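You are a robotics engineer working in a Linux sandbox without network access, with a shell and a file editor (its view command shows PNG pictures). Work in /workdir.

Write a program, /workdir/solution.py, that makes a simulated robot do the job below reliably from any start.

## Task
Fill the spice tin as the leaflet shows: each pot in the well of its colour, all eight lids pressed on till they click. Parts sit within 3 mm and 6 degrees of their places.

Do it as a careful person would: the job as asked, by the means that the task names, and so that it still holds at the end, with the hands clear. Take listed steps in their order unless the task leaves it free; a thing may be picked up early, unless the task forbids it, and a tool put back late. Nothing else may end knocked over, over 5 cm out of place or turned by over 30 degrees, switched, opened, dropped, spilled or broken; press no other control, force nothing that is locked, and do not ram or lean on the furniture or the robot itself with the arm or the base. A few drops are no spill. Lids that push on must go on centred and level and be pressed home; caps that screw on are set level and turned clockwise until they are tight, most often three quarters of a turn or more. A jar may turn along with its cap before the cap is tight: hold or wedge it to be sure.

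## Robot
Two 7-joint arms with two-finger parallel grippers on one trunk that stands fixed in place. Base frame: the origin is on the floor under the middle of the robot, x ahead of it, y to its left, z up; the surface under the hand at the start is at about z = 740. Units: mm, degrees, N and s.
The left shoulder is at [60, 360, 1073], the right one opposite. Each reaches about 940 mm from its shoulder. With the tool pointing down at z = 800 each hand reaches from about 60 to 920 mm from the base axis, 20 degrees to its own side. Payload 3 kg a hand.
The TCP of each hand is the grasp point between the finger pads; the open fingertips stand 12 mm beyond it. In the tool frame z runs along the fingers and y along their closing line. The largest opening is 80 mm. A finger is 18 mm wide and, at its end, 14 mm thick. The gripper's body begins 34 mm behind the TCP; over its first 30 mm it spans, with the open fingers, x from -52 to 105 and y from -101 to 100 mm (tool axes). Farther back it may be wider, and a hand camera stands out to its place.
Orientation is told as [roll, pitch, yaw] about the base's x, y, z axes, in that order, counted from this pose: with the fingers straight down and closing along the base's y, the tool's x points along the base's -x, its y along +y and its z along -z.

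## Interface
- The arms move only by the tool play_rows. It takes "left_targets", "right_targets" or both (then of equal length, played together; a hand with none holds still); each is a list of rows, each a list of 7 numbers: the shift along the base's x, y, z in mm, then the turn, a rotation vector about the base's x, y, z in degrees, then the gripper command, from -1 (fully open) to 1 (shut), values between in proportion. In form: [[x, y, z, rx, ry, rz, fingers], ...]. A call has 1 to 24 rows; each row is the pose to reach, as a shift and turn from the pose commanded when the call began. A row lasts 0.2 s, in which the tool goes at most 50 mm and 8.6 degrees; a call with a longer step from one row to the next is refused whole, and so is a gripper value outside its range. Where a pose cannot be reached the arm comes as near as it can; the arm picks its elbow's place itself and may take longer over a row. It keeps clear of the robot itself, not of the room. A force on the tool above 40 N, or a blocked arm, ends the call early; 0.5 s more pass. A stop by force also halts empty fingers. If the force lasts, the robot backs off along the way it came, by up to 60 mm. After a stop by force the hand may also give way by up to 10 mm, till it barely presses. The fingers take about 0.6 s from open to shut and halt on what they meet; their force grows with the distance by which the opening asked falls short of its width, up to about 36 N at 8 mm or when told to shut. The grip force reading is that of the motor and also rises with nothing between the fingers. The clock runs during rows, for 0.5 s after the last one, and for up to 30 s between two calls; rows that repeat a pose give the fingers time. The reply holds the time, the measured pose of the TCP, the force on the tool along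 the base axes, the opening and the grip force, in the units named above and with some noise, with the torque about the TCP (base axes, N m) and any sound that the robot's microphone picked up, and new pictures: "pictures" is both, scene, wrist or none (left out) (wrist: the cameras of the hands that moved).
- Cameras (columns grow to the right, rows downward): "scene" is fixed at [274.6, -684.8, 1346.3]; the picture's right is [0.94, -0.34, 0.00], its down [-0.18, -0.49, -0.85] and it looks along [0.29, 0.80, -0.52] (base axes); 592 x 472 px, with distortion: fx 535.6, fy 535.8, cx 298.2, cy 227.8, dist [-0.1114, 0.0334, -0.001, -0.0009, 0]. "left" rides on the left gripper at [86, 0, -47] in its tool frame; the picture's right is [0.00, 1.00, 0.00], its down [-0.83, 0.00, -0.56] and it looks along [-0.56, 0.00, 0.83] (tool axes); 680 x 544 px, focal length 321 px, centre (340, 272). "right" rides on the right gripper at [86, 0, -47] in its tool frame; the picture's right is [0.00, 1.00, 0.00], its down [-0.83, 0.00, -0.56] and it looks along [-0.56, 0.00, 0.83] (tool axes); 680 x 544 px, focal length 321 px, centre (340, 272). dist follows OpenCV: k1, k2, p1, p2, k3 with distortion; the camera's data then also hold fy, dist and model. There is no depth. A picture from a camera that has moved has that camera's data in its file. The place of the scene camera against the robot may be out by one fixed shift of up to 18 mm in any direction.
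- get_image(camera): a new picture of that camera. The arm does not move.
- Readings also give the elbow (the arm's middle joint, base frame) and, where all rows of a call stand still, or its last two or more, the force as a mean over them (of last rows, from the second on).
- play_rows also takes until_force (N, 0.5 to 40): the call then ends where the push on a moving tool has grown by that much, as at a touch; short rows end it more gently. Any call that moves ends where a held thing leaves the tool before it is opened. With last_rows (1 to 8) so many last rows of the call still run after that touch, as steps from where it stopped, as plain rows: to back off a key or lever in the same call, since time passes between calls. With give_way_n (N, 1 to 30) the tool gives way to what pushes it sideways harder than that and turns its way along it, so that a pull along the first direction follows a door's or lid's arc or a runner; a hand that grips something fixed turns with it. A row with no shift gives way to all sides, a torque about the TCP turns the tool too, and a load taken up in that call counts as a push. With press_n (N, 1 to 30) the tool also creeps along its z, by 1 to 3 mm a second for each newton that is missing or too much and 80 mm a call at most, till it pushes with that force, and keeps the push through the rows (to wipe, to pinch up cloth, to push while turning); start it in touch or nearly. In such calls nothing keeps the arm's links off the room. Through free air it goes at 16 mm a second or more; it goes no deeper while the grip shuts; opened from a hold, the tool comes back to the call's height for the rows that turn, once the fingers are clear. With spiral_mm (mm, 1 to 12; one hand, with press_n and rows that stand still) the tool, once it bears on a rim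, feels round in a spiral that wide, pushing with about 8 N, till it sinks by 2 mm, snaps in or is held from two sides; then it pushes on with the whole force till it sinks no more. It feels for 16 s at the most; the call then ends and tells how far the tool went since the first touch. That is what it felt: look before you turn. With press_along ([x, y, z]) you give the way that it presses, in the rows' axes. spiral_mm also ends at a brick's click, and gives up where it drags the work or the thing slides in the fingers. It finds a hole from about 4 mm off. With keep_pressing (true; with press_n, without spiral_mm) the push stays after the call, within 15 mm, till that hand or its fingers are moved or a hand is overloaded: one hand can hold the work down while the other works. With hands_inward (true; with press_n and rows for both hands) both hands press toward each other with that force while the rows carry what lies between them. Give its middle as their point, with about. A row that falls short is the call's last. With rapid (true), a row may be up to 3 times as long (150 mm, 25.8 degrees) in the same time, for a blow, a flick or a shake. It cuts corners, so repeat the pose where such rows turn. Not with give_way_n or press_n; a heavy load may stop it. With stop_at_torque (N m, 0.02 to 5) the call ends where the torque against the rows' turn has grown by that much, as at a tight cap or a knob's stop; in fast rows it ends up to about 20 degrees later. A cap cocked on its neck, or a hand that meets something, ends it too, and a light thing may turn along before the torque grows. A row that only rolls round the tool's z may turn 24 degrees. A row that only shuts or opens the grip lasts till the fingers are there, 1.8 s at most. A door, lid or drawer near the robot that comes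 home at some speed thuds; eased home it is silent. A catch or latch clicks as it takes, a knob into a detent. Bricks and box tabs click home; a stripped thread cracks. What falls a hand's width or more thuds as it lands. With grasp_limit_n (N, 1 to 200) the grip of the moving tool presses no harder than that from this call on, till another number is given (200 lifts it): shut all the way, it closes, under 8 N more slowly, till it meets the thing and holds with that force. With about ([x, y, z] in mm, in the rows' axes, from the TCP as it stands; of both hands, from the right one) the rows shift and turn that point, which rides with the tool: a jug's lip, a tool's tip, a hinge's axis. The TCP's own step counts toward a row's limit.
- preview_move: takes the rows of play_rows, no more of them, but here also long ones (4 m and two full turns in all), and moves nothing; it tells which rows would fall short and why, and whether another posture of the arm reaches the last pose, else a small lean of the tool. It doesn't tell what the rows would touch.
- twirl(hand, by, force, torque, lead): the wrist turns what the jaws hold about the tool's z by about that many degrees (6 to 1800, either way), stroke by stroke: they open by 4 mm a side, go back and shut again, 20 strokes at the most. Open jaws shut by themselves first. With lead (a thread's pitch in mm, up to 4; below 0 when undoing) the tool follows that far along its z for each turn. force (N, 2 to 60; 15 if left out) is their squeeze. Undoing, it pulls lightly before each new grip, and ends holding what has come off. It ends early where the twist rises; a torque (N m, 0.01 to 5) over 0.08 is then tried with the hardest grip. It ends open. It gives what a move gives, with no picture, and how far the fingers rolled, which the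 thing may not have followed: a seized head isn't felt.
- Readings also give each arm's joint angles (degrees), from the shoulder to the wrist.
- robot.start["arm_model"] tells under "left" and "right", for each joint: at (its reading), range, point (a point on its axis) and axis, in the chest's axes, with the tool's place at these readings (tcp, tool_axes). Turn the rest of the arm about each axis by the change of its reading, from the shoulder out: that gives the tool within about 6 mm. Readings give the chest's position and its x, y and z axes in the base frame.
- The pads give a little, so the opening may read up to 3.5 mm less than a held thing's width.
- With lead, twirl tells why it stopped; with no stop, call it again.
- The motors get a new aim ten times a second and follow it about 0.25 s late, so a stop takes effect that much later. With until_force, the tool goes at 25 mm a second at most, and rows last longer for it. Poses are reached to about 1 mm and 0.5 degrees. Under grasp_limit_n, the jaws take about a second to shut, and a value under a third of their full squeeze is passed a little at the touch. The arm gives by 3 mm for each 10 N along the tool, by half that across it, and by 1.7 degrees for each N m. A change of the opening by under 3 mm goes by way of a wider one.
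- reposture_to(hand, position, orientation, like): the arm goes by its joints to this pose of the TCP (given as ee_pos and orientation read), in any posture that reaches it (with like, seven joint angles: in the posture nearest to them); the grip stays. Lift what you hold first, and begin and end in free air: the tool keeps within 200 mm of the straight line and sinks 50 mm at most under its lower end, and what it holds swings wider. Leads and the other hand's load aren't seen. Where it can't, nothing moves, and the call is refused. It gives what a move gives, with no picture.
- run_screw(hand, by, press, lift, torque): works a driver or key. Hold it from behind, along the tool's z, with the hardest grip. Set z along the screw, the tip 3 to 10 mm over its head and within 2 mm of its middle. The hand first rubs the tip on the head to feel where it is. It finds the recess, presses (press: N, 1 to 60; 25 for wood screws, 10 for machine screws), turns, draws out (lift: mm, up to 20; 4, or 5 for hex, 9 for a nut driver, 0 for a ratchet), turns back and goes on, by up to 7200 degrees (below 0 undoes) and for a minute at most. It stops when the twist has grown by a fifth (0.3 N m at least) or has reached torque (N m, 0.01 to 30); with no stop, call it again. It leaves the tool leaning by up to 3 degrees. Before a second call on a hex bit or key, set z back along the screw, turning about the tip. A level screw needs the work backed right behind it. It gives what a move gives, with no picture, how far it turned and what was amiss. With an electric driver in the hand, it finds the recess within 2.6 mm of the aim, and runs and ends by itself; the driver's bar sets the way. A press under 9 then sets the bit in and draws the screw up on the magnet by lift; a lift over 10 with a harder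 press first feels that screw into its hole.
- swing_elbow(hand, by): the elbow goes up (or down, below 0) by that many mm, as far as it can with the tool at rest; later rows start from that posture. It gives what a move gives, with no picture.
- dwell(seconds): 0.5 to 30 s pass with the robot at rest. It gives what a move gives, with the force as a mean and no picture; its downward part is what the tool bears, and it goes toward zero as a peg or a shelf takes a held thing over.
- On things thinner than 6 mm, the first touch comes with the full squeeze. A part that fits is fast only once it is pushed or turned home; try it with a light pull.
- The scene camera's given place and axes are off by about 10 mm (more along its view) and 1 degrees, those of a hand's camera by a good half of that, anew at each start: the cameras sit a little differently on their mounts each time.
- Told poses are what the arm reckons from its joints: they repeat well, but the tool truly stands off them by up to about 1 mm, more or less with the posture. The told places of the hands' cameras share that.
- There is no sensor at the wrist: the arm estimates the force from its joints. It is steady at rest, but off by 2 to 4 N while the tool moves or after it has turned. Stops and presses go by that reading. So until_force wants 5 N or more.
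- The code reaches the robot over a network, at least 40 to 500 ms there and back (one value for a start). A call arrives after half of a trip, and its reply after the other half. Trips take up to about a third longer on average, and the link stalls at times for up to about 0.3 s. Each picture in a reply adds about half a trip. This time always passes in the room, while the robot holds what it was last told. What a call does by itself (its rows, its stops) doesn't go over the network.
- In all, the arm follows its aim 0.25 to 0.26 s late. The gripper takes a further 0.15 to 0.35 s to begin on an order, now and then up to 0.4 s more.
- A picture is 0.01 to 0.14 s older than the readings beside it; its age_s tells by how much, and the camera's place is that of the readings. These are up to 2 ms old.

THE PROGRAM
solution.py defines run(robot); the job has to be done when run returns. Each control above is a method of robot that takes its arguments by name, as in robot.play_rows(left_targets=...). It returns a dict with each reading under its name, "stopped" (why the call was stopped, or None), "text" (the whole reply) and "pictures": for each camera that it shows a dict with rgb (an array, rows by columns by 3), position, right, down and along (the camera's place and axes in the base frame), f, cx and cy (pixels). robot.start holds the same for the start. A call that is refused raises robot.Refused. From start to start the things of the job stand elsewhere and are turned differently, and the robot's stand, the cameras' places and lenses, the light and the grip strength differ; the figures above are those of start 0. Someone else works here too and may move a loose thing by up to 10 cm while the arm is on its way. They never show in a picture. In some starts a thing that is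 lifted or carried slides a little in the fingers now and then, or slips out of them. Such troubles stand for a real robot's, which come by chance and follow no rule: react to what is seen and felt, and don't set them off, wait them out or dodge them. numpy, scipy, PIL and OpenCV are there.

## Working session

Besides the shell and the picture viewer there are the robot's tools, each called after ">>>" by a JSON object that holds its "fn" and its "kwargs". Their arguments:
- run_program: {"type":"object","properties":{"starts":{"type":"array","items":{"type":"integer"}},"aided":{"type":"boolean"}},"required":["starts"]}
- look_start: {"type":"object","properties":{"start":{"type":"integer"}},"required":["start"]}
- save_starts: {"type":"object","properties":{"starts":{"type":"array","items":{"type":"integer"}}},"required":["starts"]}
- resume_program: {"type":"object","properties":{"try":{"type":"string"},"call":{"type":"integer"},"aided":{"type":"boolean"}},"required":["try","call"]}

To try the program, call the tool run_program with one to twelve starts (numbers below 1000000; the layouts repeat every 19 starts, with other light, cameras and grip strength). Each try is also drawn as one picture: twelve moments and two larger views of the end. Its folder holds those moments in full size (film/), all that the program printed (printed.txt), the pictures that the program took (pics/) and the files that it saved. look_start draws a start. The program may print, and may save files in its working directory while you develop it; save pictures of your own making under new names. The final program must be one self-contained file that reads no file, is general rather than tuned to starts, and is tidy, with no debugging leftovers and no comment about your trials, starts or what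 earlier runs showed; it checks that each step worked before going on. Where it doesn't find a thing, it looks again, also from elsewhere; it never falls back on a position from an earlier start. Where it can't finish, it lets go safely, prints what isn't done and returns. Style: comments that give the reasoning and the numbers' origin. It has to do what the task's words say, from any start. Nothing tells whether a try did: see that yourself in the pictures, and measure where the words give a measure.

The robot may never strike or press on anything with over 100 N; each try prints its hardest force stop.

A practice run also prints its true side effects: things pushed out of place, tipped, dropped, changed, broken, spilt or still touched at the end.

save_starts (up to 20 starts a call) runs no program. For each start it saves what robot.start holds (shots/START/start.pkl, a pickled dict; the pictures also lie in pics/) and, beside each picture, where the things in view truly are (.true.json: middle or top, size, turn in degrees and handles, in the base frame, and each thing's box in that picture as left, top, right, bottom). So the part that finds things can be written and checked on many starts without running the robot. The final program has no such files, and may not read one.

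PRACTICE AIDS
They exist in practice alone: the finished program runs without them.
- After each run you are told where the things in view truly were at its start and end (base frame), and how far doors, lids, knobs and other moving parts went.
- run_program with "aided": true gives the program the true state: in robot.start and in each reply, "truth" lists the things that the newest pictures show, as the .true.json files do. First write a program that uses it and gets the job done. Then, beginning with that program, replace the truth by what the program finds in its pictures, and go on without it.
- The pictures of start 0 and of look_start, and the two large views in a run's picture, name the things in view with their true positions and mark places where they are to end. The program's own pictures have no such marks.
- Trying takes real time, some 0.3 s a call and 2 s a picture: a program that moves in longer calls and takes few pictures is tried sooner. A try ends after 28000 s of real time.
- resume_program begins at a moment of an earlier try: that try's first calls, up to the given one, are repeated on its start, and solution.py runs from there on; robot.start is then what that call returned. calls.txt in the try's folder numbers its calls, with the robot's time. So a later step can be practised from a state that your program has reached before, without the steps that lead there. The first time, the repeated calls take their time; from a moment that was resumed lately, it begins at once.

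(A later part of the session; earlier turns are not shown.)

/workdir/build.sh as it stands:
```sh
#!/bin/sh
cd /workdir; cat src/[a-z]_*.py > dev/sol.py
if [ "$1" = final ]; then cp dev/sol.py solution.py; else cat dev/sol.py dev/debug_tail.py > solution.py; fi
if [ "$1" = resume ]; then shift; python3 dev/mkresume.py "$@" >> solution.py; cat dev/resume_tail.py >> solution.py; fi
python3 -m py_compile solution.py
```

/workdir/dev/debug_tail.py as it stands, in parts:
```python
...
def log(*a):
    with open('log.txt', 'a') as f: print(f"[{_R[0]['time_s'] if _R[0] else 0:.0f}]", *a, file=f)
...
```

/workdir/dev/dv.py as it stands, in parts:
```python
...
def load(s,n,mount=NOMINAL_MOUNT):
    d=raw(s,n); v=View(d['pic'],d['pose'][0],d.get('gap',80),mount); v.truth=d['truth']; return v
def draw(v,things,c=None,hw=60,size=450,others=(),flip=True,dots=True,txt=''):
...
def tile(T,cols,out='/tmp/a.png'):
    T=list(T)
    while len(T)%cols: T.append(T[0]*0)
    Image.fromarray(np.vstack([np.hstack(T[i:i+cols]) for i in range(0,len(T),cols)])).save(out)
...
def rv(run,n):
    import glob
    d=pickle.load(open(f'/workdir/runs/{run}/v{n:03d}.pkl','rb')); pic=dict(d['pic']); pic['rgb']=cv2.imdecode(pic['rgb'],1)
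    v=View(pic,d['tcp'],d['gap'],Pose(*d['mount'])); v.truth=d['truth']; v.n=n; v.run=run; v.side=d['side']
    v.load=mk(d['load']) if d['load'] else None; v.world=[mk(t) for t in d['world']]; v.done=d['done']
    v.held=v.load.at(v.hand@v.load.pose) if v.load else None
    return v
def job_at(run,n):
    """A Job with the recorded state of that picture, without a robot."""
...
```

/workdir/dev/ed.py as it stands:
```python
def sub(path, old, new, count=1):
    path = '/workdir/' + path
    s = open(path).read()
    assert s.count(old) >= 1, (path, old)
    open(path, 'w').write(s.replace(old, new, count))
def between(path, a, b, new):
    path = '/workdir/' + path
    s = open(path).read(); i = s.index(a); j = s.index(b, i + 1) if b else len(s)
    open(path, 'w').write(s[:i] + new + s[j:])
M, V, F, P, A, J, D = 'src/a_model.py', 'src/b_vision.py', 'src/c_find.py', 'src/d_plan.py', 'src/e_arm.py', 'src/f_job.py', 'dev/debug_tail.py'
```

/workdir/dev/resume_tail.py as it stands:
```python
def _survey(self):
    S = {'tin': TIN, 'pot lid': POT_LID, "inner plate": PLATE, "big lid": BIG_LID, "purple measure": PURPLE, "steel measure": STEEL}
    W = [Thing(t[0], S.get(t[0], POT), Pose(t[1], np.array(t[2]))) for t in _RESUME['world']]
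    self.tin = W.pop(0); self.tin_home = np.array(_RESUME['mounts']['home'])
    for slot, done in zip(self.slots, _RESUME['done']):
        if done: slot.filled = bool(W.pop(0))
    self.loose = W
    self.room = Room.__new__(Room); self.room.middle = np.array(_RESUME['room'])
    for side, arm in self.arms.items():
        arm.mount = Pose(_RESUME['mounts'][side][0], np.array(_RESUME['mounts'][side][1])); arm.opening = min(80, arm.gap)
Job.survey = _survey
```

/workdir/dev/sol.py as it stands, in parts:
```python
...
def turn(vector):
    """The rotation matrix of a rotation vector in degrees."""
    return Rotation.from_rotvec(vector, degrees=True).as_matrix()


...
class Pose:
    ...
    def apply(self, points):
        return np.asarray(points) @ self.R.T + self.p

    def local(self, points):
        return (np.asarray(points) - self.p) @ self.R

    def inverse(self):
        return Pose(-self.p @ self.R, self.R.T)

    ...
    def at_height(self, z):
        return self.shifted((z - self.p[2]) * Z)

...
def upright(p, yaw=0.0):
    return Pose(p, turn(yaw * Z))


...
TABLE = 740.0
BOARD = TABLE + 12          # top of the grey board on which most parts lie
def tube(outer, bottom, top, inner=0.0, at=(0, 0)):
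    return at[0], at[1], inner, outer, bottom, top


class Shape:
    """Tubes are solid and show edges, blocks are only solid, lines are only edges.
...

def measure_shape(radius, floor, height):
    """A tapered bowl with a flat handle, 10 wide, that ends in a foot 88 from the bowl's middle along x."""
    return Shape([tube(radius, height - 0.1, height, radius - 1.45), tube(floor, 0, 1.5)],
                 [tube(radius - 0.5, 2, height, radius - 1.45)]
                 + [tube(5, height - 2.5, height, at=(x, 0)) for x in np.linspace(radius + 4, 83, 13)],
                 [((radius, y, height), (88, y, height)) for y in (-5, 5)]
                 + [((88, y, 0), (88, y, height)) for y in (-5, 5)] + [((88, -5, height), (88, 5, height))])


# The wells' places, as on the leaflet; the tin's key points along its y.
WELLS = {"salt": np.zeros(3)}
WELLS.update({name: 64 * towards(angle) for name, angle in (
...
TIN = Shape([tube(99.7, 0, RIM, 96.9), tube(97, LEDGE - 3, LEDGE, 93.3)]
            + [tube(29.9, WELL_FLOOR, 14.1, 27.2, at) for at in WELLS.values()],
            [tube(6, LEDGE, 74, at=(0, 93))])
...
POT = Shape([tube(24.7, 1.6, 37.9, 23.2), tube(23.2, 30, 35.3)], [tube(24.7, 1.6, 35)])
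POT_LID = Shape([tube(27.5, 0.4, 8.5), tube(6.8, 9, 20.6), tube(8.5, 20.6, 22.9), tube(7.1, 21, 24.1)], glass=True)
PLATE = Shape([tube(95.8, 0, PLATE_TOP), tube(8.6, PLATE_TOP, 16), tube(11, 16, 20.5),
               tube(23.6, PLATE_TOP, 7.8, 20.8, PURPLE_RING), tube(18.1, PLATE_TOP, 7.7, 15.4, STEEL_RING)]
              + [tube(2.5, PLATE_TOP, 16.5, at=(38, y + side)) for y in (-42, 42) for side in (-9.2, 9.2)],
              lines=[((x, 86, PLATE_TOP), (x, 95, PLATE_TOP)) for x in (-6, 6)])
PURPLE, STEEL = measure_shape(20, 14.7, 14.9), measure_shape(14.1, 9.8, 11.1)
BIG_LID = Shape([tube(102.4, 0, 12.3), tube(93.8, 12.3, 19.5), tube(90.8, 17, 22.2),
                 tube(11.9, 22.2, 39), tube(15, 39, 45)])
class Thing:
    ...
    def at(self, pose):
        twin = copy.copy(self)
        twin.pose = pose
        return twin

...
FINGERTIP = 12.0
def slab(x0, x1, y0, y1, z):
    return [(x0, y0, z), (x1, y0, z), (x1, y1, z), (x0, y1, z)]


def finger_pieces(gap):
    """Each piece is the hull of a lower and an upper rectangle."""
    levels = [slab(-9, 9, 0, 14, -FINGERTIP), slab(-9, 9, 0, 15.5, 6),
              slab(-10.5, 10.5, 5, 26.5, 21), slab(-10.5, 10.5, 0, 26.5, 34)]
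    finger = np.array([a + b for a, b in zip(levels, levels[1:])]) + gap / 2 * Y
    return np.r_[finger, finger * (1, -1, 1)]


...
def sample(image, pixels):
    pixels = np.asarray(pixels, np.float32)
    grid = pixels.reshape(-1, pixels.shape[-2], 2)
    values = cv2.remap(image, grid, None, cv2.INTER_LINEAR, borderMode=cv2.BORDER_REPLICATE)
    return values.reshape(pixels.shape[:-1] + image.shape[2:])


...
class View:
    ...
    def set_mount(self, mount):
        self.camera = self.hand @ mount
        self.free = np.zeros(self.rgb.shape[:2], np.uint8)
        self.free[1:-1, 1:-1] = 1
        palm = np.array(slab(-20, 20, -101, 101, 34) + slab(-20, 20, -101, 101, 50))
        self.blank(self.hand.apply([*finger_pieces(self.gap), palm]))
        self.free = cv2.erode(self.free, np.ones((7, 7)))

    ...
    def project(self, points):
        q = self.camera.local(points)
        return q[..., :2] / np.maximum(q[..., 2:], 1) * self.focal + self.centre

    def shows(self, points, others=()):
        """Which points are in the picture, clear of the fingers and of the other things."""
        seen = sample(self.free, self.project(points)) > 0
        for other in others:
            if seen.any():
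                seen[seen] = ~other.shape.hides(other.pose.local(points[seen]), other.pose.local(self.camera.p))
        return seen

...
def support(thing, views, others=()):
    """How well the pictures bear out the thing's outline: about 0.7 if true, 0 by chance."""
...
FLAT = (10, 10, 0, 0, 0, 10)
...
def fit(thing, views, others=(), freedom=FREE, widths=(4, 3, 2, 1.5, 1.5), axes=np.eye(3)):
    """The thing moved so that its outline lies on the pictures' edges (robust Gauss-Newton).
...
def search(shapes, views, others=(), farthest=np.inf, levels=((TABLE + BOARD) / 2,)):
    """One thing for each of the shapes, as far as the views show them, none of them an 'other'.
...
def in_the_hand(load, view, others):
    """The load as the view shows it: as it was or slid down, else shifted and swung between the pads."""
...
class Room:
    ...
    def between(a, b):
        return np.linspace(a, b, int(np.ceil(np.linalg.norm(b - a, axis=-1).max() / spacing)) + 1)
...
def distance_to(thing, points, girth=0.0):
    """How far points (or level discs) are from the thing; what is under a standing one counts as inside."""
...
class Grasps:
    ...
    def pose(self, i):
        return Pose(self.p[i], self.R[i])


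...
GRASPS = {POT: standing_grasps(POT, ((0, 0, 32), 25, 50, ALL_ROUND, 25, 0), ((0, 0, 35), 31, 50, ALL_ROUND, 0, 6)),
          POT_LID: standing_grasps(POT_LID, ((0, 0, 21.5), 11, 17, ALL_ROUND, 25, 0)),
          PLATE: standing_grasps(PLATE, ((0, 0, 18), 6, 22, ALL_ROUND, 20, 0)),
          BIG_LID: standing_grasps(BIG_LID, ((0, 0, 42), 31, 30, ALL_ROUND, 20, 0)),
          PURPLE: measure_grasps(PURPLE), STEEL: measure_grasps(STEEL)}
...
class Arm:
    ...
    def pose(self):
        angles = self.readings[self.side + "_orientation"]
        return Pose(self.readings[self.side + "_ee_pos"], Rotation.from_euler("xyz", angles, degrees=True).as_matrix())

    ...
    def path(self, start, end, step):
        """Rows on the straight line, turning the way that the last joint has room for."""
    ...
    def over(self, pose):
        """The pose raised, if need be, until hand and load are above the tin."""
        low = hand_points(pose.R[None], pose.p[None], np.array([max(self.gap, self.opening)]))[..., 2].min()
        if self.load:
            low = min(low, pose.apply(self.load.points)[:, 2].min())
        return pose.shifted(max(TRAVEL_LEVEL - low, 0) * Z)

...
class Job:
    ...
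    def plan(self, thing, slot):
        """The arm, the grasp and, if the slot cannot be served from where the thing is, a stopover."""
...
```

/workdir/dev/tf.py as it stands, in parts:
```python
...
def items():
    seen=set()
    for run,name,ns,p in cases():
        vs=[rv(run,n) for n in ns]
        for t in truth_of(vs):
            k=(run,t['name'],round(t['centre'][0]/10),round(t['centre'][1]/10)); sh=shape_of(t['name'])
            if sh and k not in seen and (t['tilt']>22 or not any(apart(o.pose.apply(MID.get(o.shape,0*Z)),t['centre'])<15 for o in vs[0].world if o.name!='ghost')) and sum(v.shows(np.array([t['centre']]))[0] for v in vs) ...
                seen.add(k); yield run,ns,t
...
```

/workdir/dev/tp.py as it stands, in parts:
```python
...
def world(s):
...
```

```bash
cd /workdir && cat > /tmp/p.py <<'E'
import sys; sys.path.insert(0,'dev')
from dv import *
for run in ('020_start85','020_start76'):
    j=job_at(run,117); th=[t for t in j.loose if t.shape is STEEL][0]
    c,side,g,stop=j.plan(th,j.measures[1]); hold=GRASPS[STEEL].pose(g)
    arm=j.arms[side]; arm.readings[side+'_finger_gap']=24; arm.opening=0; arm.load=th.at(hold.inverse())
    a,b=arm.over(th.pose@hold),arm.over(stop@hold)
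    for r in arm.path(a,b,25):
        P=r.apply(arm.load.points); print(r.p,round(r.yaw),round(r.tilt),'low',P[:,2].min().round(),'to tin',distance_to(j.tin,P).min().round(1))
    print()
E
python3 /tmp/p.py | head -24; for s in 78 83; do echo == $s; n=$(grep -n "PLAN purple" runs/020_start$s/log.txt | head -1 | cut -d: -f1); tail -n +$n runs/020_start$s/log.txt | cut -c1-200 | grep -vE "recheck|FIND \[\]" | head -34; done
```

```text
[731.15 279.84 862.49] 106 32 low 841.0 to tin 30.0
[720.46 271.14 862.49] 100 30 low 840.0 to tin 23.8
[709.77 262.44 862.49] 94 27 low 840.0 to tin 17.8
[699.08 253.74 862.49] 88 25 low 839.0 to tin 16.0
[688.4  245.04 862.49] 81 22 low 838.0 to tin 12.3
[677.71 236.35 862.49] 75 20 low 838.0 to tin 11.5
[667.02 227.65 862.49] 69 18 low 838.0 to tin 11.1
[656.33 218.95 862.49] 63 16 low 836.0 to tin 11.5
[645.64 210.25 862.49] 57 15 low 833.0 to tin 12.0
[634.96 201.55 862.49] 51 14 low 831.0 to tin 13.6
[624.27 192.85 862.49] 45 13 low 829.0 to tin 11.1
[613.58 184.15 862.49] 38 14 low 827.0 to tin 3.1
[602.89 175.45 862.49] 32 15 low 825.0 to tin 18.3
[592.2  166.75 862.49] 26 16 low 824.0 to tin 37.8
[581.51 158.05 862.49] 20 18 low 824.0 to tin 47.0
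[570.83 149.35 862.49] 14 20 low 824.0 to tin 56.8
[560.14 140.65 862.49] 8 22 low 826.0 to tin 67.1
[549.45 131.95 862.49] 2 25 low 828.0 to tin 77.8
[538.76 123.25 862.49] -5 27 low 830.0 to tin 88.7
[528.07 114.56 862.49] -11 30 low 834.0 to tin 100.0
[517.39 105.86 862.49] -17 32 low 839.0 to tin 111.6
[506.7   97.16 862.49] -23 35 low 842.0 to tin 123.5

[731.66 327.31 862.49] 106 32 low 841.0 to tin 27.7
== 78
[700] PLAN purple measure [ 694.2 -122.9  752. ] y-0.5 t0.0 cost 12.2 right lean -10.0 w 40.0 via [ 520. -125.  752.] y-90.0 t0.0
[728]   picked [ -2.4   0.6 -18.3] [ 9.8 -0.1] 38.5 [  17   48    2   90   10   45 -121]
[733]   load 120 0.59 0.61 0.61 [ -2.2   0.9 -17.4] axis [9.8 0.3] gap 38.5 err [-1.9  0.3  0.9] tilt 0.4/0 dyaw -1.4
[744] PLAN purple measure [ 520. -125.  752.] y-90.0 t0.0 cost 3.4 right lean 0.0 w 10.0 
[756]   picked [ 48.    0.3 -20.3] [0. 0.] 10.4 [ 31  26  -8 135  11  18 -77]
[761]   load 123 0.48 0.56 0.56 [ 44.8   0.2 -18.4] axis [1.1 0. ] gap 10.4 err [-0.5 -3.4  2.2] tilt 1.2/0 dyaw -0.2
[761]   tin [123] True 0.75 [685.3  29.1 751.3] y-90.1 t0.0 err [ 0.3 -0.9 -0.7] tilt 0.0/0 dyaw -0.1
[763]   load 124 0.59 0.58 0.59 [ 44.8   0.1 -18.4] axis [1.1 0.1] gap 10.4 err [ 0.3 -3.   2.7] tilt 0.1/1 dyaw 0.3
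[763]   tin [124] True 0.74 [685.5  29.3 751.5] y-90.2 t0.0 err [ 0.5 -0.7 -0.5] tilt 0.0/0 dyaw -0.2
[766]   load 125 0.60 0.60 0.60 [ 44.8   0.  -18.4] axis [ 1.1 -0. ] gap 10.4 err [ 0.5 -3.3  2.5] tilt 0.2/1 dyaw -0.3
[766]   tin [125] True 0.65 [685.6  29.4 751.6] y-90.2 t0.0 err [ 0.6 -0.6 -0.4] tilt 0.0/0 dyaw -0.2
[786]   tin [126, 127] True 0.77 [685.2  29.5 751.2] y-90.2 t0.0 err [ 0.2 -0.5 -0.8] tilt 0.0/0 dyaw -0.2
[786]   sits purple measure [126, 127] [1.1 3.4 0. ] tilt 0.0 [0.8, 0.81] err [-0.3 -0.8  0.2] tilt 0.0/0 dyaw -0.3
[786] !! RECOVER purple measure [659.8  13.2 942.2] y66.8 t0.2 79.5 []
[797]   tin [128, 129] True 0.70 [685.2  29.3 751.3] y-90.2 t0.0 err [ 0.2 -0.7 -0.7] tilt 0.0/0 dyaw -0.2
[797]   tin [128, 129] True 0.76 [685.2  29.3 751.3] y-90.2 t0.0 err [ 0.2 -0.7 -0.7] tilt 0.0/0 dyaw -0.2
[797]   sits purple measure [128, 129] [1.  3.3 0. ] tilt 0.0 [0.79, 0.8] err [-0.3 -1.   0.3] tilt 0.0/0 dyaw -0.2
[797] PLAN purple measure [728.8  69.  816.9] y-90.2 t0.0 cost 3.3 right lean 0.0 w 10.0 
[813]   picked [ 47.8   0.4 -20.2] [0.  0.2] 10.4 [ 29  57   0  63   0  59 -59]
[815]   load 132 0.51 0.58 0.57 [ 47.8  -0.2 -19.5] axis [-0.   0.2] gap 10.4 err [0.3 0.1 0.3] tilt 0.1/0 dyaw -0.7
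[815]   tin [132] True 0.75 [685.6  29.4 751.4] y-90.2 t0.0 err [ 0.6 -0.6 -0.6] tilt 0.0/0 dyaw -0.2
[818]   load 133 0.52 0.59 0.59 [ 44.4  -0.1 -18.2] axis [1.2 0.2] gap 10.4 err [ 0.4 -3.5  1.9] tilt 0.8/0 dyaw 0.0
[818]   tin [133] True 0.65 [685.5  29.6 751.4] y-90.2 t0.0 err [ 0.5 -0.4 -0.6] tilt 0.0/0 dyaw -0.2
[820]   load 134 0.57 0.59 0.59 [ 44.4  -0.1 -18.2] axis [1.2 0.2] gap 10.4 err [-0.  -3.9  2.1] tilt 0.3/1 dyaw -0.5
[820]   tin [134] True 0.73 [685.6  29.6 751.6] y-90.3 t0.0 err [ 0.6 -0.4 -0.4] tilt 0.0/0 dyaw -0.3
[823]   load 135 0.60 0.60 0.60 [ 44.4  -0.1 -18.3] axis [1.2 0.2] gap 10.4 err [ 0.5 -3.1  2.1] tilt 0.3/1 dyaw -0.5
[823]   tin [135] True 0.65 [685.7  29.7 751.4] y-90.2 t0.0 err [ 0.7 -0.3 -0.6] tilt 0.0/0 dyaw -0.2
[830]   load 136 0.59 0.58 0.58 [ 44.4  -0.1 -18.3] axis [1.2 0.2] gap 10.4 err [ 0.  -3.9  2.3] tilt 0.4/1 dyaw -0.1
[830]   tin [136] True 0.73 [685.5  29.4 751.2] y-90.3 t0.0 err [ 0.5 -0.6 -0.8] tilt 0.0/0 dyaw -0.3
[833]   load 137 0.59 0.61 0.61 [ 44.4  -0.1 -18.3] axis [1.2 0.1] gap 10.4 err [-0.2 -3.7  1.7] tilt 0.1/1 dyaw -0.1
[833]   tin [137] True 0.66 [685.6  29.7 751.3] y-90.2 t0.0 err [ 0.6 -0.3 -0.7] tilt 0.0/0 dyaw -0.2
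[838]     play r {'until_force': 7} left [-0.1 -0.1 -3.2] F [0.1, 0.1, 2.0] gap 10.4 ['stopped in row 14 (right hand): the force on the tool changed by as much as was asked; the commanded pose now ']
[838] !! RECOVER purple measure [728.2  21.4 837.5] y90.0 t1.0 10.4 ["stopped in row 14 (right hand): the force on the tool changed by as much as was asked; the commanded pose now lies on the row's li
[843]   load 138 0.58 0.59 0.59 [ 44.4  -0.1 -18.3] axis [1.2 0.1] gap 10.4 err [-0.2 -3.3  2.3] tilt 0.1/1 dyaw -0.1
== 83
[641] PLAN purple measure [694.6  29.  752. ] y-0.4 t0.0 cost 12.3 left lean 15.0 w 40.0 via [440.  50. 740.] y90.0 t0.0
[662]   picked [  3.1  -0.  -19.9] [-14.8   0.3] 38.4 [ 24  63   7  61 -13  69 -16]
[667]   load 110 0.47 0.44 0.45 [  2.8   0.2 -18.8] axis [-14.8   0.3] gap 38.4 err [-1.9 -1.2  0.9] tilt 0.1/0 dyaw 0.6
[676]     play l {'until_force': 6} left [-0.4 -0.2 -2.7] F [0.5, 0.1, 0.2] gap 38.4 ['stopped in row 8 (left hand): FORCE']
[679] PLAN purple measure [440.  50. 740.] y90.0 t0.0 cost 4.1 left lean 5.0 w 10.0 
[694]   picked [ 49.4   0.5 -16.1] [-5.1 -0. ] 10.0 [ 25  25   6 139 -22  19 -37]
[702]   load 113 0.51 0.59 0.59 [ 46.4   0.1 -15. ] axis [-3.5  0. ] gap 10.0 err [ 0.3 -3.3  1.4] tilt 1.6/0 dyaw 0.5
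[702]   tin [113] True 0.76 [685.  179.4 751. ] y-90.1 t0.0 err [ 0.  -0.6 -1. ] tilt 0.0/0 dyaw -0.1
[702] !! RECOVER purple measure [727.2 167.6 897.2] y90.2 t5.1 10.0 []
[711]   load 114 0.58 0.58 0.58 [ 46.4   0.1 -15. ] axis [-3.5  0.1] gap 10.0 err [-0.8  3.   2.6] tilt 0.2/2 dyaw -0.1
[719]     play l {'until_force': 6} left [-0.7 -0.3 -4. ] F [-0.1, -1.0, -0.1] gap 10.0 ['stopped in row 8 (left hand): FORCE']
[730]   tin [115, 116] True 0.77 [684.8 179.7 750.9] y-89.9 t0.0 err [-0.2 -0.3 -1.1] tilt 0.0/0 dyaw 0.1
[730] PLAN purple measure [440.  75. 740.] y90.0 t0.0 cost 4.1 left lean 5.0 w 10.0 
[746]   picked [ 49.4   0.5 -17. ] [-5.   0.3] 10.0 [ 23  24   6 142 -24  17 -37]
[754]   load 119 0.51 0.59 0.59 [ 46.9   0.1 -15.5] axis [-3.5  0.3] gap 10.0 err [-0.2 -2.7  1.9] tilt 1.9/0 dyaw 0.3
[754]   tin [119] True 0.76 [685.2 179.3 750.9] y-90.0 t0.0 err [ 0.2 -0.7 -1.1] tilt 0.0/0 dyaw -0.0
[757]   load 120 0.59 0.58 0.58 [ 46.9   0.1 -15.5] axis [-3.5  0.3] gap 10.0 err [ 0.4 -2.8  1.9] tilt 0.3/2 dyaw 0.2
[757]   tin [120] True 0.67 [685.3 179.4 751.2] y-90.1 t0.0 err [ 0.3 -0.6 -0.8] tilt 0.0/0 dyaw -0.1
[762] !! RECOVER purple measure [726.9 169.5 838.6] y89.3 t3.7 10.0 []
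[770]   load 121 0.58 0.58 0.58 [ 46.9   0.  -15.6] axis [-3.5  0.3] gap 10.0 err [-0.6  3.1  1.8] tilt 0.4/2 dyaw -0.2
[778]     play l {'until_force': 6} left [-0.8  0.2 -4. ] F [1.0, -0.2, -0.9] gap 10.0 ['stopped in row 8 (left hand): FORCE']
[790]   tin [122, 123] True 0.77 [684.8 179.6 751. ] y-89.9 t0.0 err [-0.2 -0.4 -1. ] tilt 0.0/0 dyaw 0.1
[790] PLAN purple measure [440.  75. 740.] y90.0 t0.0 cost 4.1 left lean 5.0 w 10.0 
[805]   picked [ 49.1  -0.  -16.1] [-4.8 -0.1] 10.0 [ 21  24   7 141 -25  17 -36]
[813]   load 126 0.55 0.56 0.56 [ 49.    0.1 -15.4] axis [-4.8 -0.1] gap 10.0 err [-0.6 -0.2  0.6] tilt 0.3/0 dyaw 0.2
[813]   tin [126] True 0.76 [685.1 179.6 751.1] y-90.0 t0.0 err [ 0.1 -0.4 -0.9] tilt 0.0/0 dyaw -0.0
[816]   load 127 0.53 0.56 0.56 [ 49.1   0.2 -15.4] axis [-4.8 -0.1] gap 10.0 err [ 0.  -1.1  0.4] tilt 0.4/0 dyaw 0.3
[816]   tin [127] True 0.67 [685.1 179.5 750.9] y-90.0 t0.0 err [ 0.1 -0.5 -1.1] tilt 0.0/0 dyaw -0.0
[836]   tin [128, 129] True 0.75 [684.9 179.5 751.2] y-90.0 t0.0 err [-0.1 -0.5 -0.8] tilt 0.0/0 dyaw -0.0
[836]   sits purple measure [128, 129] [0.5 1.2 0. ] tilt 0.0 [0.79, 0.81] err [-0.8 -0.4  0.2] tilt 0.0/0 dyaw -0.1
[836] PLAN steel measure [786.5 433.5 752. ] y-131.8 t0.0 cost 5.7 left lean 0.0 w 10.0 
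[855]   picked [-36.2  -0.1 -15.9] [ 0.3 -0. ] 10.0 [ -17   53   16   85  -18   43 -125]
[859]   load 132 0.50 0.55 0.55 [-36.2   0.  -15.8] axis [0.3 0.2] gap 10.0 err [-0.1  0.3 -0. ] tilt 0.5/0 dyaw -0.2
[859]   tin [132] True 0.70 [684.9 179.7 751.4] y-90.2 t0.0 err [-0.1 -0.3 -0.6] tilt 0.0/0 dyaw -0.2
```

```bash
cd /workdir && cat > /tmp/p.py <<'E'
import sys; sys.path.insert(0,'dev')
from dv import *
T=[]
for run,n,true in (('020_start78',123,(48,0.2,-20.)),('020_start83',113,(49.3,0.3,-16))):
    v=rv(run,n); h=v.held; c=h.pose.apply((25,0,8))
    a=h.at(v.hand@Pose(true,v.load.pose.R)); b=in_the_hand(v.load,v,[])
    T+= [draw(v,[],c,45,450),draw(v,[a],c,45,450),draw(v,[b],c,45,450)]
tile(T,3)
E
python3 /tmp/p.py
```

```text
(no output)
```

View /tmp/a.png

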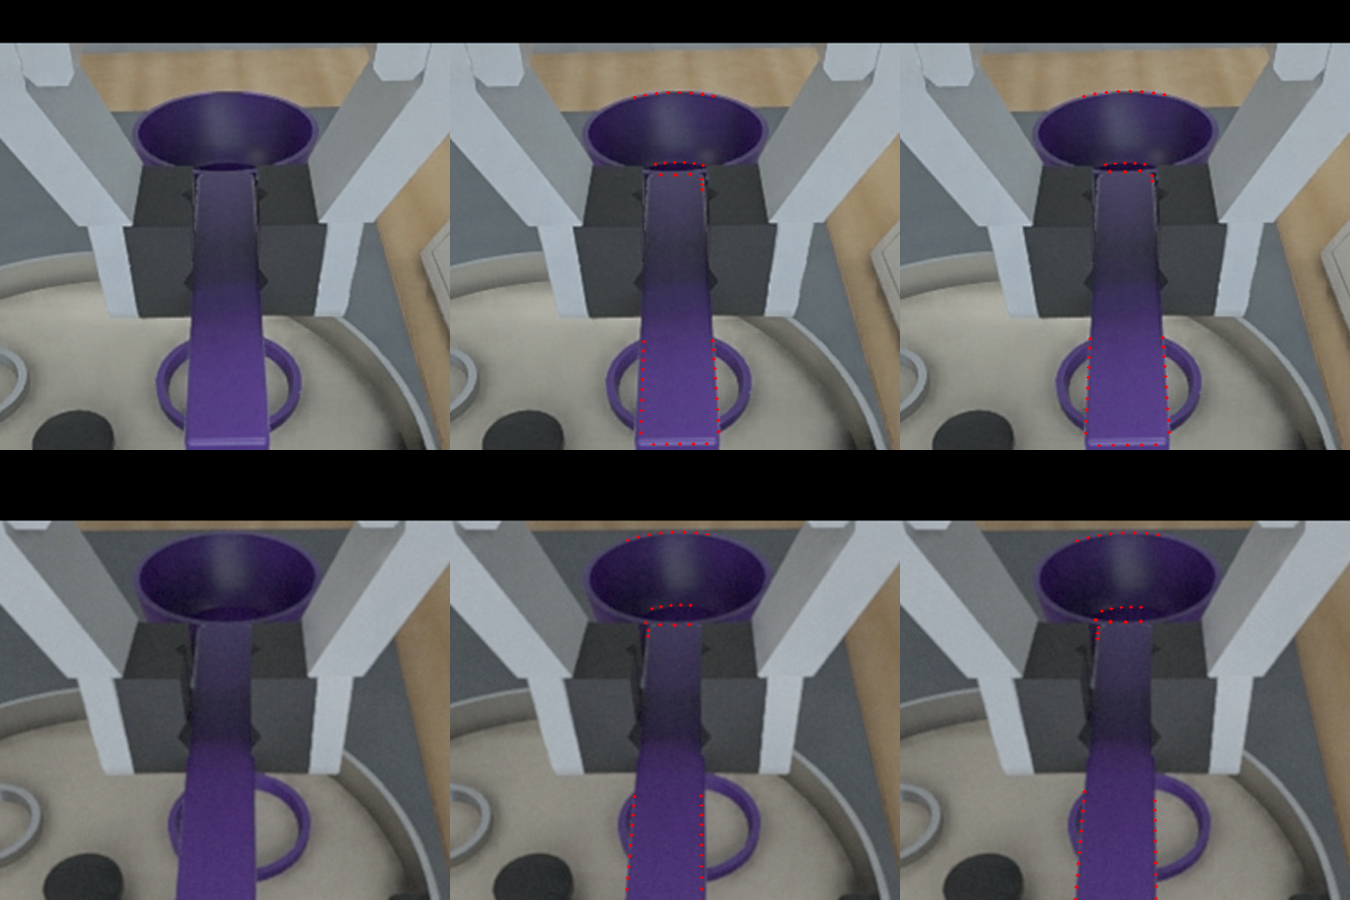

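```bash
cd /workdir && cat > /tmp/p.py <<'E'
import sys,glob,re; sys.path.insert(0,'dev')
from dv import *
for key,shape in (('purple',PURPLE),('steel',STEEL)):
  out=[]
  for f in sorted(glob.glob('runs/020*/log.txt')):
    run=f.split('/')[1]; L=open(f).read().split('\n'); cur=None
    for i,l in enumerate(L):
        if 'PLAN' in l: cur=l
        m=re.search(r'recheck \[(\d+), (\d+)\]',l)
        if m and cur and 'PLAN '+key in cur and 'err [' in l:
            vs=[rv(run,int(x)) for x in m.groups()]
            t=[t for t in vs[0].truth if key in t['name']][0]
            if t['tilt']>1: continue
            pose=upright(t['centre'],t['yaw'])@Pose((-34,0,-7.4) if key=='purple' else (-37,0,-5.4))
            pose=pose.at_height(BOARD if pose.p[2]>746 else TABLE)
            th=fit(Thing('',shape,pose),vs,[],FLAT); h=shape.height
            for v in vs[:1]:
                r=[]
                for sgn in (1,-1):
                    ys=np.arange(3.5,7.5,.05); P=np.array([[(x,sgn*y,h) for x in np.arange(30,84,2.)] for y in ys])
                    W=th.pose.apply(P); ok=v.shows(W[40]); im=sample(v.image,v.project(W))[:,ok].mean(1) if ok.sum()>4 else None
                    r.append(np.nan if im is None else ys[2:-2][np.linalg.norm(im[4:]-im[:-4],axis=1).argmax()])
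                xs=np.arange(84,92,.05); W=th.pose.apply(np.array([[(x,y,h) for y in np.arange(-3,3.1,1)] for x in xs])); ok=v.shows(W[80])
                im=sample(v.image,v.project(W))[:,ok].mean(1) if ok.sum()>4 else None
                e=np.nan if im is None else xs[2:-2][np.linalg.norm(im[4:]-im[:-4],axis=1).argmax()]
                print(key,run,v.n,np.round(r,2),round(sum(r),2),'end',round(e,1),'eye',th.pose.local(v.camera.p).round(),t['size'])
E
python3 /tmp/p.py
```

```text
purple 020_start76 110 [3.6 6.8] 10.4 end 86.7 eye [ 55. -83.  82.] [108.0, 40.0, 15.0]
purple 020_start76 113 [4.8  4.95] 9.75 end 87.1 eye [-48.  -2.  87.] [108.0, 40.0, 15.0]
purple 020_start78 119 [4.75 6.15] 10.9 end 87.7 eye [ 63. -69.  84.] [108.0, 40.0, 15.0]
purple 020_start78 122 [5.25 5.95] 11.2 end 88.0 eye [133.  -1. 100.] [108.0, 40.0, 15.0]
purple 020_start78 131 [7.3  6.95] 14.25 end 88.0 eye [132.  -3. 165.] [108.0, 40.0, 15.0]
purple 020_start78 142 [5.45 5.8 ] 11.25 end 87.8 eye [133.   0. 101.] [108.0, 40.0, 15.0]
purple 020_start79 125 [4.35 7.35] 11.7 end 86.9 eye [ 65. -68.  86.] [108.0, 40.0, 15.0]
purple 020_start79 128 [5.8 5. ] 10.8 end 86.9 eye [-45.   0. 105.] [108.0, 40.0, 15.0]
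purple 020_start80 110 [5.1 5.3] 10.4 end 87.5 eye [ 55. -45. 122.] [108.0, 40.0, 15.0]
purple 020_start80 113 [5.75 5.1 ] 10.85 end 86.4 eye [-34.  -2.  93.] [108.0, 40.0, 15.0]
purple 020_start83 109 [5.3 5.1] 10.4 end nan eye [-46.  52. 116.] [108.0, 40.0, 15.0]
purple 020_start83 112 [4.9  5.35] 10.25 end 88.1 eye [128.   6. 103.] [108.0, 40.0, 15.0]
purple 020_start83 118 [4.85 5.4 ] 10.25 end 87.6 eye [128.   6. 103.] [108.0, 40.0, 15.0]
purple 020_start83 125 [4.9  5.45] 10.35 end 87.6 eye [128.   5. 103.] [108.0, 40.0, 15.0]
purple 020_start85 110 [5.3  5.65] 10.95 end 88.0 eye [ 68. -76.  95.] [108.0, 40.0, 15.0]
purple 020_start85 113 [5.05 5.9 ] 10.95 end 86.6 eye [-34.  -6.  95.] [108.0, 40.0, 15.0]
purple 020_start88 105 [5.5  5.05] 10.55 end 87.6 eye [-44.  -3. 101.] [108.0, 40.0, 15.0]
purple 020_start91 113 [5.8  5.45] 11.25 end 86.9 eye [-1. -6. 98.] [108.0, 40.0, 15.0]
purple 020_start91 116 [5.35 5.2 ] 10.55 end 87.4 eye [-33.  -6.  91.] [108.0, 40.0, 15.0]
purple 020_start92 128 [4.3 6.6] 10.9 end 86.9 eye [ 61. -68.  90.] [108.0, 40.0, 15.0]
purple 020_start92 131 [5.95 5.1 ] 11.05 end 87.6 eye [-48.  -3. 106.] [108.0, 40.0, 15.0]
purple 020_start93 108 [5.85 5.4 ] 11.25 end 87.4 eye [ -6.   0. 103.] [108.0, 40.0, 15.0]
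purple 020_start93 111 [5.35 5.55] 10.9 end 87.1 eye [-28.   0. 110.] [108.0, 40.0, 15.0]
steel 020_start76 119 [5.35 5.2 ] 10.55 end 87.2 eye [ 16. -33. 143.] [102.0, 28.0, 11.0]
steel 020_start78 149 [4.95 5.8 ] 10.75 end nan eye [-31. -23. 140.] [102.0, 28.0, 11.0]
steel 020_start78 152 [5.4 5.3] 10.7 end 87.8 eye [121.   0.  95.] [102.0, 28.0, 11.0]
steel 020_start79 134 [5.15 5.9 ] 11.05 end nan eye [-70. -60. 102.] [102.0, 28.0, 11.0]
steel 020_start79 137 [5.  4.9] 9.9 end 87.8 eye [-55.  -1. 102.] [102.0, 28.0, 11.0]
steel 020_start80 119 [5.9 4.7] 10.6 end 85.4 eye [-72.  60.  63.] [102.0, 28.0, 11.0]
steel 020_start80 122 [5.1 5.2] 10.3 end 87.3 eye [120.  34.  99.] [102.0, 28.0, 11.0]
steel 020_start83 131 [5.65 4.95] 10.6 end 86.2 eye [-49.  -5.  92.] [102.0, 28.0, 11.0]
steel 020_start85 119 [4.9 6. ] 10.9 end 86.9 eye [ 19. -31. 136.] [102.0, 28.0, 11.0]
steel 020_start88 111 [4.95 5.75] 10.7 end 87.3 eye [-46.  -6.  95.] [102.0, 28.0, 11.0]
steel 020_start91 122 [4.95 5.85] 10.8 end nan eye [-33. -19. 154.] [102.0, 28.0, 11.0]
steel 020_start91 125 [4.9  5.05] 9.95 end 88.1 eye [-58.  13. 105.] [102.0, 28.0, 11.0]
steel 020_start92 137 [5.3 4.9] 10.2 end 87.2 eye [-46.  -4. 102.] [102.0, 28.0, 11.0]
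steel 020_start93 117 [5.25 5.25] 10.5 end 87.8 eye [107.  -0. 114.] [102.0, 28.0, 11.0]
```

```bash
cd /workdir && python3 - <<'E'
import sys; sys.path.insert(0,'dev')
from ed import *
between(M,'def measure_shape','# The wells','''def measure_shape(radius, floor, height):
    """A tapered bowl with a flat handle that ends in a foot 88 from the bowl's middle along x."""
    sides = -5.35, 5.35
    return Shape([tube(radius, height - 0.1, height, radius - 1.45), tube(floor, 0, 1.5)],
                 [tube(radius - 0.5, 2, height, radius - 1.45)]
                 + [tube(5, height - 2.5, height, at=(x, 0)) for x in np.linspace(radius + 4, 83, 13)],
                 [[(radius, y, height), (88, y, height)] for y in sides]
                 + [[(88, y, 0), (88, y, height)] for y in sides] + [[(88, y, height) for y in sides]])


''')
between(M,'def finger_pieces',None,'''def finger_pieces(gap, hollow=False):
    """Each piece is the hull of a lower and an upper rectangle.

    Above the pad a finger bends outward. The camera looks through that hollow; the planner
    counts it as solid, to be safe.
    """
    inside = (8, 16, 13) if hollow else (0, 5, 0)
    finger = np.array([slab(-9, 9, 0, 14, -FINGERTIP) + slab(-9, 9, 0, 15.5, 6),
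                       slab(-9, 9, inside[0], 15.5, 6) + slab(-10.5, 10.5, inside[1], 26.5, 21),
                       slab(-10.5, 10.5, inside[1], 26.5, 21) + slab(-10.5, 10.5, inside[2], 26.5, 34)]) + gap / 2 * Y
    return np.r_[finger, finger * (1, -1, 1)]
''')
sub(V,'finger_pieces(self.gap)','finger_pieces(self.gap, hollow=True)')
E
./build.sh; cat > dev/th.py <<'E'
import sys,glob,re
from dv import *
cv2.setNumThreads(1)
MID={TIN: (0,0,38), PLATE: (0,0,10.3), BIG_LID: (0,0,23.5), POT: (0,0,19), POT_LID: (0,0,12), PURPLE: (34,0,7.4), STEEL: (37,0,5.4)}
KEY={PLATE:'plate',BIG_LID:'big round',POT:' pot',POT_LID:'pot lid',PURPLE:'purple',STEEL:'steel'}
import sol
G=[0]; _s=sol.simplest
def s2(g,v,o=()): G[0]=[round(float(support(x,v,o)),2) for x in g]; return _s(g,v,o)
sol.simplest=s2
def seqs():
    for f in sorted(glob.glob(f'/workdir/runs/{sys.argv[1]}*/log.txt')):
        run=f.split('/')[-2]; cur=[]; name=''
        for l in open(f):
            if 'PLAN' in l or 'END' in l:
                if cur and re.search(sys.argv[2],name): yield run,cur
                cur=[]; name=l
            m=re.search(r'  load (\d+)',l)
            if m: cur.append(int(m.group(1)))
def one(a):
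    run,ns=a; load=None; o=[]
    for n in ns[:3]:
        v=rv(run,n); load=load or v.load; h=in_the_hand(load,v,[v.world[0]]); load=load.at(v.hand.inverse()@h.pose)
        c=h.pose.apply(MID[h.shape]); T=[t for t in v.truth or [] if KEY[h.shape] in t['name'] and np.linalg.norm(c-t['centre'])<30]
        e=(c-T[0]['centre'])@turn(v.hand.yaw*Z) if T else np.zeros(3)
        o.append((e,h.pose.tilt-(T[0]['tilt'] if T else 0),G[0]))
    return run,ns[0],KEY[h.shape],load.pose.p,o
if __name__=='__main__':
    from multiprocessing import Pool
    np.set_printoptions(precision=1); E={}
    for run,n,key,p,o in Pool(2).imap(one,list(seqs())):
        e,t,g=o[-1]; E.setdefault(key,[]).append(e)
        if np.abs(e[:2]).max()>float(sys.argv[3]): print(run,n,key,p,'err',e,f'{t:.1f}',[x[2] for x in o])
    for k,e in E.items(): print(k,len(e),np.mean(e,0),np.std(e,0),np.abs(e).max(0))
E
cd dev && python3 th.py 020 'measure|plate|big' 0.9
```

```text
020_start76 114 purple [-48.7   0.1 -13. ] err [ 1.   0.6 -0.3] 0.2 [[0.56, 0.62, 0.64], [0.56, 0.55, 0.56]]
020_start76 160 steel [  9.1  -0.2 -24.8] err [ -0.2  -0.9 -14.2] -160.6 [[0.45, 0.47, 0.47]]
020_start76 172 steel [  2.7  -0.5 -19.1] err [ -2.5   2.7 -15.6] -130.5 [[0.25, 0.28, 0.41]]
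020_start76 191 steel [ -0.3  -0.1 -18. ] err [-3.8  1.8 -8.4] -136.3 [[0.21, 0.29, 0.47]]
020_start78 120 purple [ -2.3   1.2 -17.5] err [-1.   1.6  0.7] 0.2 [[0.6, 0.62, 0.61]]
020_start78 150 steel [  1.1  -0.1 -22.8] err [-3.  -7.1  1. ] -0.7 [[0.21, 0.26, 0.45]]
020_start79 126 purple [ -2.7   0.3 -18.8] err [-2.6  0.3  0.3] 0.4 [[0.62, 0.66, 0.66]]
020_start79 135 steel [ -0.2   0.1 -16.7] err [-0.5 -1.4  1. ] 0.0 [[0.42, 0.42, 0.41]]
020_start80 105 plate [  0.1   0.1 -19.4] err [-1.4 -0.  -1.4] 0.2 [[0.6, 0.61, 0.61], [0.61, 0.62, 0.62]]
020_start80 114 purple [-48.5   0.2 -20.2] err [-1.3 -0.4 -0.2] 0.1 [[0.61, 0.63, 0.63], [0.59, 0.61, 0.61]]
020_start80 120 steel [  6.5  -1.1 -31. ] err [-1.2  8.7 -1.6] 5.2 [[0.2, 0.25, 0.38]]
020_start83 110 purple [  2.8   0.3 -18.8] err [-2.4  0.4  0.9] 0.1 [[0.49, 0.55, 0.55]]
020_start83 126 purple [ 49.1  -0.  -16.3] err [-1.1 -0.1 -0.5] 0.3 [[0.61, 0.63, 0.63], [0.6, 0.61, 0.61]]
020_start85 111 purple [ -2.1   1.3 -17.7] err [-0.6  1.6 -0.1] -0.5 [[0.62, 0.68, 0.63]]
020_start91 123 steel [  9.5  -0.2 -26.9] err [-2.9 -9.7 -7. ] -0.8 [[0.41, 0.47, 0.47]]
020_start91 126 steel [-35.6  -0.1 -16.6] err [-0.1 -0.9  0.5] 0.3 [[0.66, 0.66, 0.66], [0.61, 0.61, 0.61]]
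020_start92 99 plate [ -0.8  -0.2 -17.7] err [-0.2  1.2 -0.7] -0.1 [[0.61, 0.61, 0.61], [0.61, 0.61, 0.61], [0.41, 0.58, 0.57]]
020_start92 129 purple [ -2.6   0.  -19.4] err [-2.  -0.5 -0.4] 0.1 [[0.63, 0.62, 0.62]]
020_start92 138 steel [-35.9   0.1 -16.1] err [-0.7  1.2  0. ] 0.3 [[0.58, 0.56, 0.56], [0.65, 0.65, 0.65]]
020_start93 103 plate [ -0.1   0.1 -18.7] err [ 1.  -0.3 -0.5] 0.2 [[0.63, 0.63, 0.63], [0.64, 0.64, 0.64]]
020_start93 112 purple [-46.   -0.1 -24.3] err [ 0.7 -0.9 -0. ] 0.3 [[0.58, 0.56, 0.57], [0.61, 0.61, 0.61]]
020_start93 118 steel [ 37.    0.  -11.1] err [-0.9  0.7  0.1] 0.2 [[0.65, 0.68, 0.66], [0.67, 0.68, 0.67]]
plate 11 [ 0.1  0.3 -0.7] [0.6 0.5 0.5] [1.4 1.2 1.6]
purple 23 [-0.6  0.  -0.1] [0.9 0.6 0.8] [2.6 1.6 3.3]
steel 15 [-1.  -0.3 -2.9] [1.4 4.  5.4] [ 3.8  9.7 15.6]
big round 8 [0. 0. 0.] [0. 0. 0.] [0. 0. 0.]
```

```bash
cd /workdir && cat > /tmp/p.py <<'E'
import sys; sys.path.insert(0,'dev')
from dv import *
T=[]
for run,n in (('020_start78',150),('020_start80',120),('020_start91',123)):
    v=rv(run,n); h=v.held; c=h.pose.apply((25,0,8)); b=in_the_hand(v.load,v,[])
    t=[t for t in v.truth if 'steel' in t['name']][0]; print(t['centre'],t['yaw'],t['tilt'],'| prior',h.pose.apply((37,0,5.4)),h.pose.yaw,h.pose.tilt,'| fit',b.pose.apply((37,0,5.4)),b.pose.yaw,b.pose.tilt,v.gap)
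    T+= [draw(v,[],c,50,400),draw(v,[h],c,50,400),draw(v,[b],c,50,400)]
tile(T,3)
E
python3 /tmp/p.py; for s in 78 80 91; do grep -A6 "PLAN steel" runs/020_start$s/log.txt | grep -E "PLAN|picked|recheck \[[0-9]*\]" | cut -c1-170 | head -7; done
```

```text
[445.0, 44.0, 839.0] -78.0 19 | prior [439.54  38.14 848.42] -90.13035525589635 0.43672205254656493 | fit [437.49  42.28 839.98] -88.82037588030512 18.276779222843732 24.4
[424.0, 34.0, 848.0] -111.0 7 | prior [440.17  37.62 847.68] -89.76103185345316 0.3593337346442416 | fit [431.46  29.32 846.43] -90.77233048838275 12.181691400709292 24.6
[530.0, -109.0, 848.0] -74.0 1 | prior [ 520.47 -112.1   847.78] -89.87344842591096 0.11324645299696477 | fit [ 520.52 -112.47  840.96] -88.9903823359295 0.16384454646345473 24.5
[904] PLAN steel measure [695.2 182.2 752. ] y0.0 t0.0 cost 16.9 left lean 35.0 w 28.2 via [440.  75. 740.] y-90.0 t0.0
[922]   recheck [148] None 0.69 [694.9 181.9 752. ] y0.4 t0.0 err [-0.1  0.1  0.4] tilt 0.0/0 dyaw 0.4
[925]   recheck [149] None 0.72 [695.  181.8 752. ] y0.3 t0.0 err [0.  0.  0.4] tilt 0.0/0 dyaw 0.3
[930]   picked [  6.2  -0.2 -20.9] [-32.8  -0.1] 24.4 [10 59 -2 68 26 79 33]
[946] PLAN steel measure [440.  75. 740.] y-90.0 t0.0 cost 4.8 right lean 0.0 w 10.0 
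[957]   recheck [151] None 0.72 [439.4  75.3 740. ] y-76.8 t0.0 err [-0.2  0.3  0.4] tilt 0.0/0 dyaw -0.8
[960]   recheck [152] None 0.75 [439.2  75.3 740. ] y-76.7 t0.0 err [-0.3  0.3  0.4] tilt 0.0/0 dyaw -0.7
[794] PLAN steel measure [661.6 284.9 752. ] y-3.7 t0.0 cost 16.1 left lean -20.0 w 28.2 via [440.  75. 740.] y-90.0 t0.0
[807]   recheck [118] None 0.75 [661.2 285.9 752. ] y-3.5 t0.0 err [-0.9  0.6  0.4] tilt 0.0/0 dyaw -0.5
[810]   recheck [119] None 0.67 [660.7 285.9 752. ] y-2.9 t0.0 err [-1.3  1.   0.4] tilt 0.0/0 dyaw 0.1
[815]   picked [ -3.6  -0.2 -19.6] [19.5  0. ] 24.6 [ -8  37  16 122  25   6 -65]
[832] PLAN steel measure [440.  75. 740.] y-90.0 t0.0 cost 4.8 right lean 0.0 w 10.0 
[846]   recheck [121] None 0.50 [437.8  69.  740. ] y-97.0 t0.0 err [ 9.3 -2.7  0.4] tilt 0.0/0 dyaw 15.0
[850]   recheck [122] None 0.65 [437.3  69.5 740. ] y-111.3 t0.0 err [-0.1  0.1  0.4] tilt 0.0/0 dyaw 0.7
[780] PLAN steel measure [695.7 231.7 752. ] y-0.3 t0.0 cost 16.9 left lean 35.0 w 28.2 via [520. -75. 752.] y-90.0 t0.0
[792]   recheck [121] None 0.71 [695.3 231.5 752. ] y0.2 t0.0 err [ 0.3 -0.4  0.4] tilt 0.0/0 dyaw 0.2
[795]   recheck [122] None 0.76 [695.  231.2 752. ] y0.2 t0.0 err [ 0.  -0.7  0.4] tilt 0.0/0 dyaw 0.2
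[799]   picked [  5.5   0.4 -21.3] [-33.   -0.2] 24.5 [ 11  59 -10  69  31  81  27]
[815] PLAN steel measure [520. -75. 752.] y-90.0 t0.0 cost 4.7 left lean 0.0 w 10.0 
[820]   recheck [124] None 0.50 [519.8 -75.4 752. ] y-81.8 t0.0 err [-4.9 -2.   0.4] tilt 0.0/0 dyaw -7.8
[823]   recheck [125] None 0.76 [519.6 -75.7 752. ] y-74.5 t0.0 err [-0.5 -1.3  0.4] tilt 0.0/0 dyaw -0.5
```

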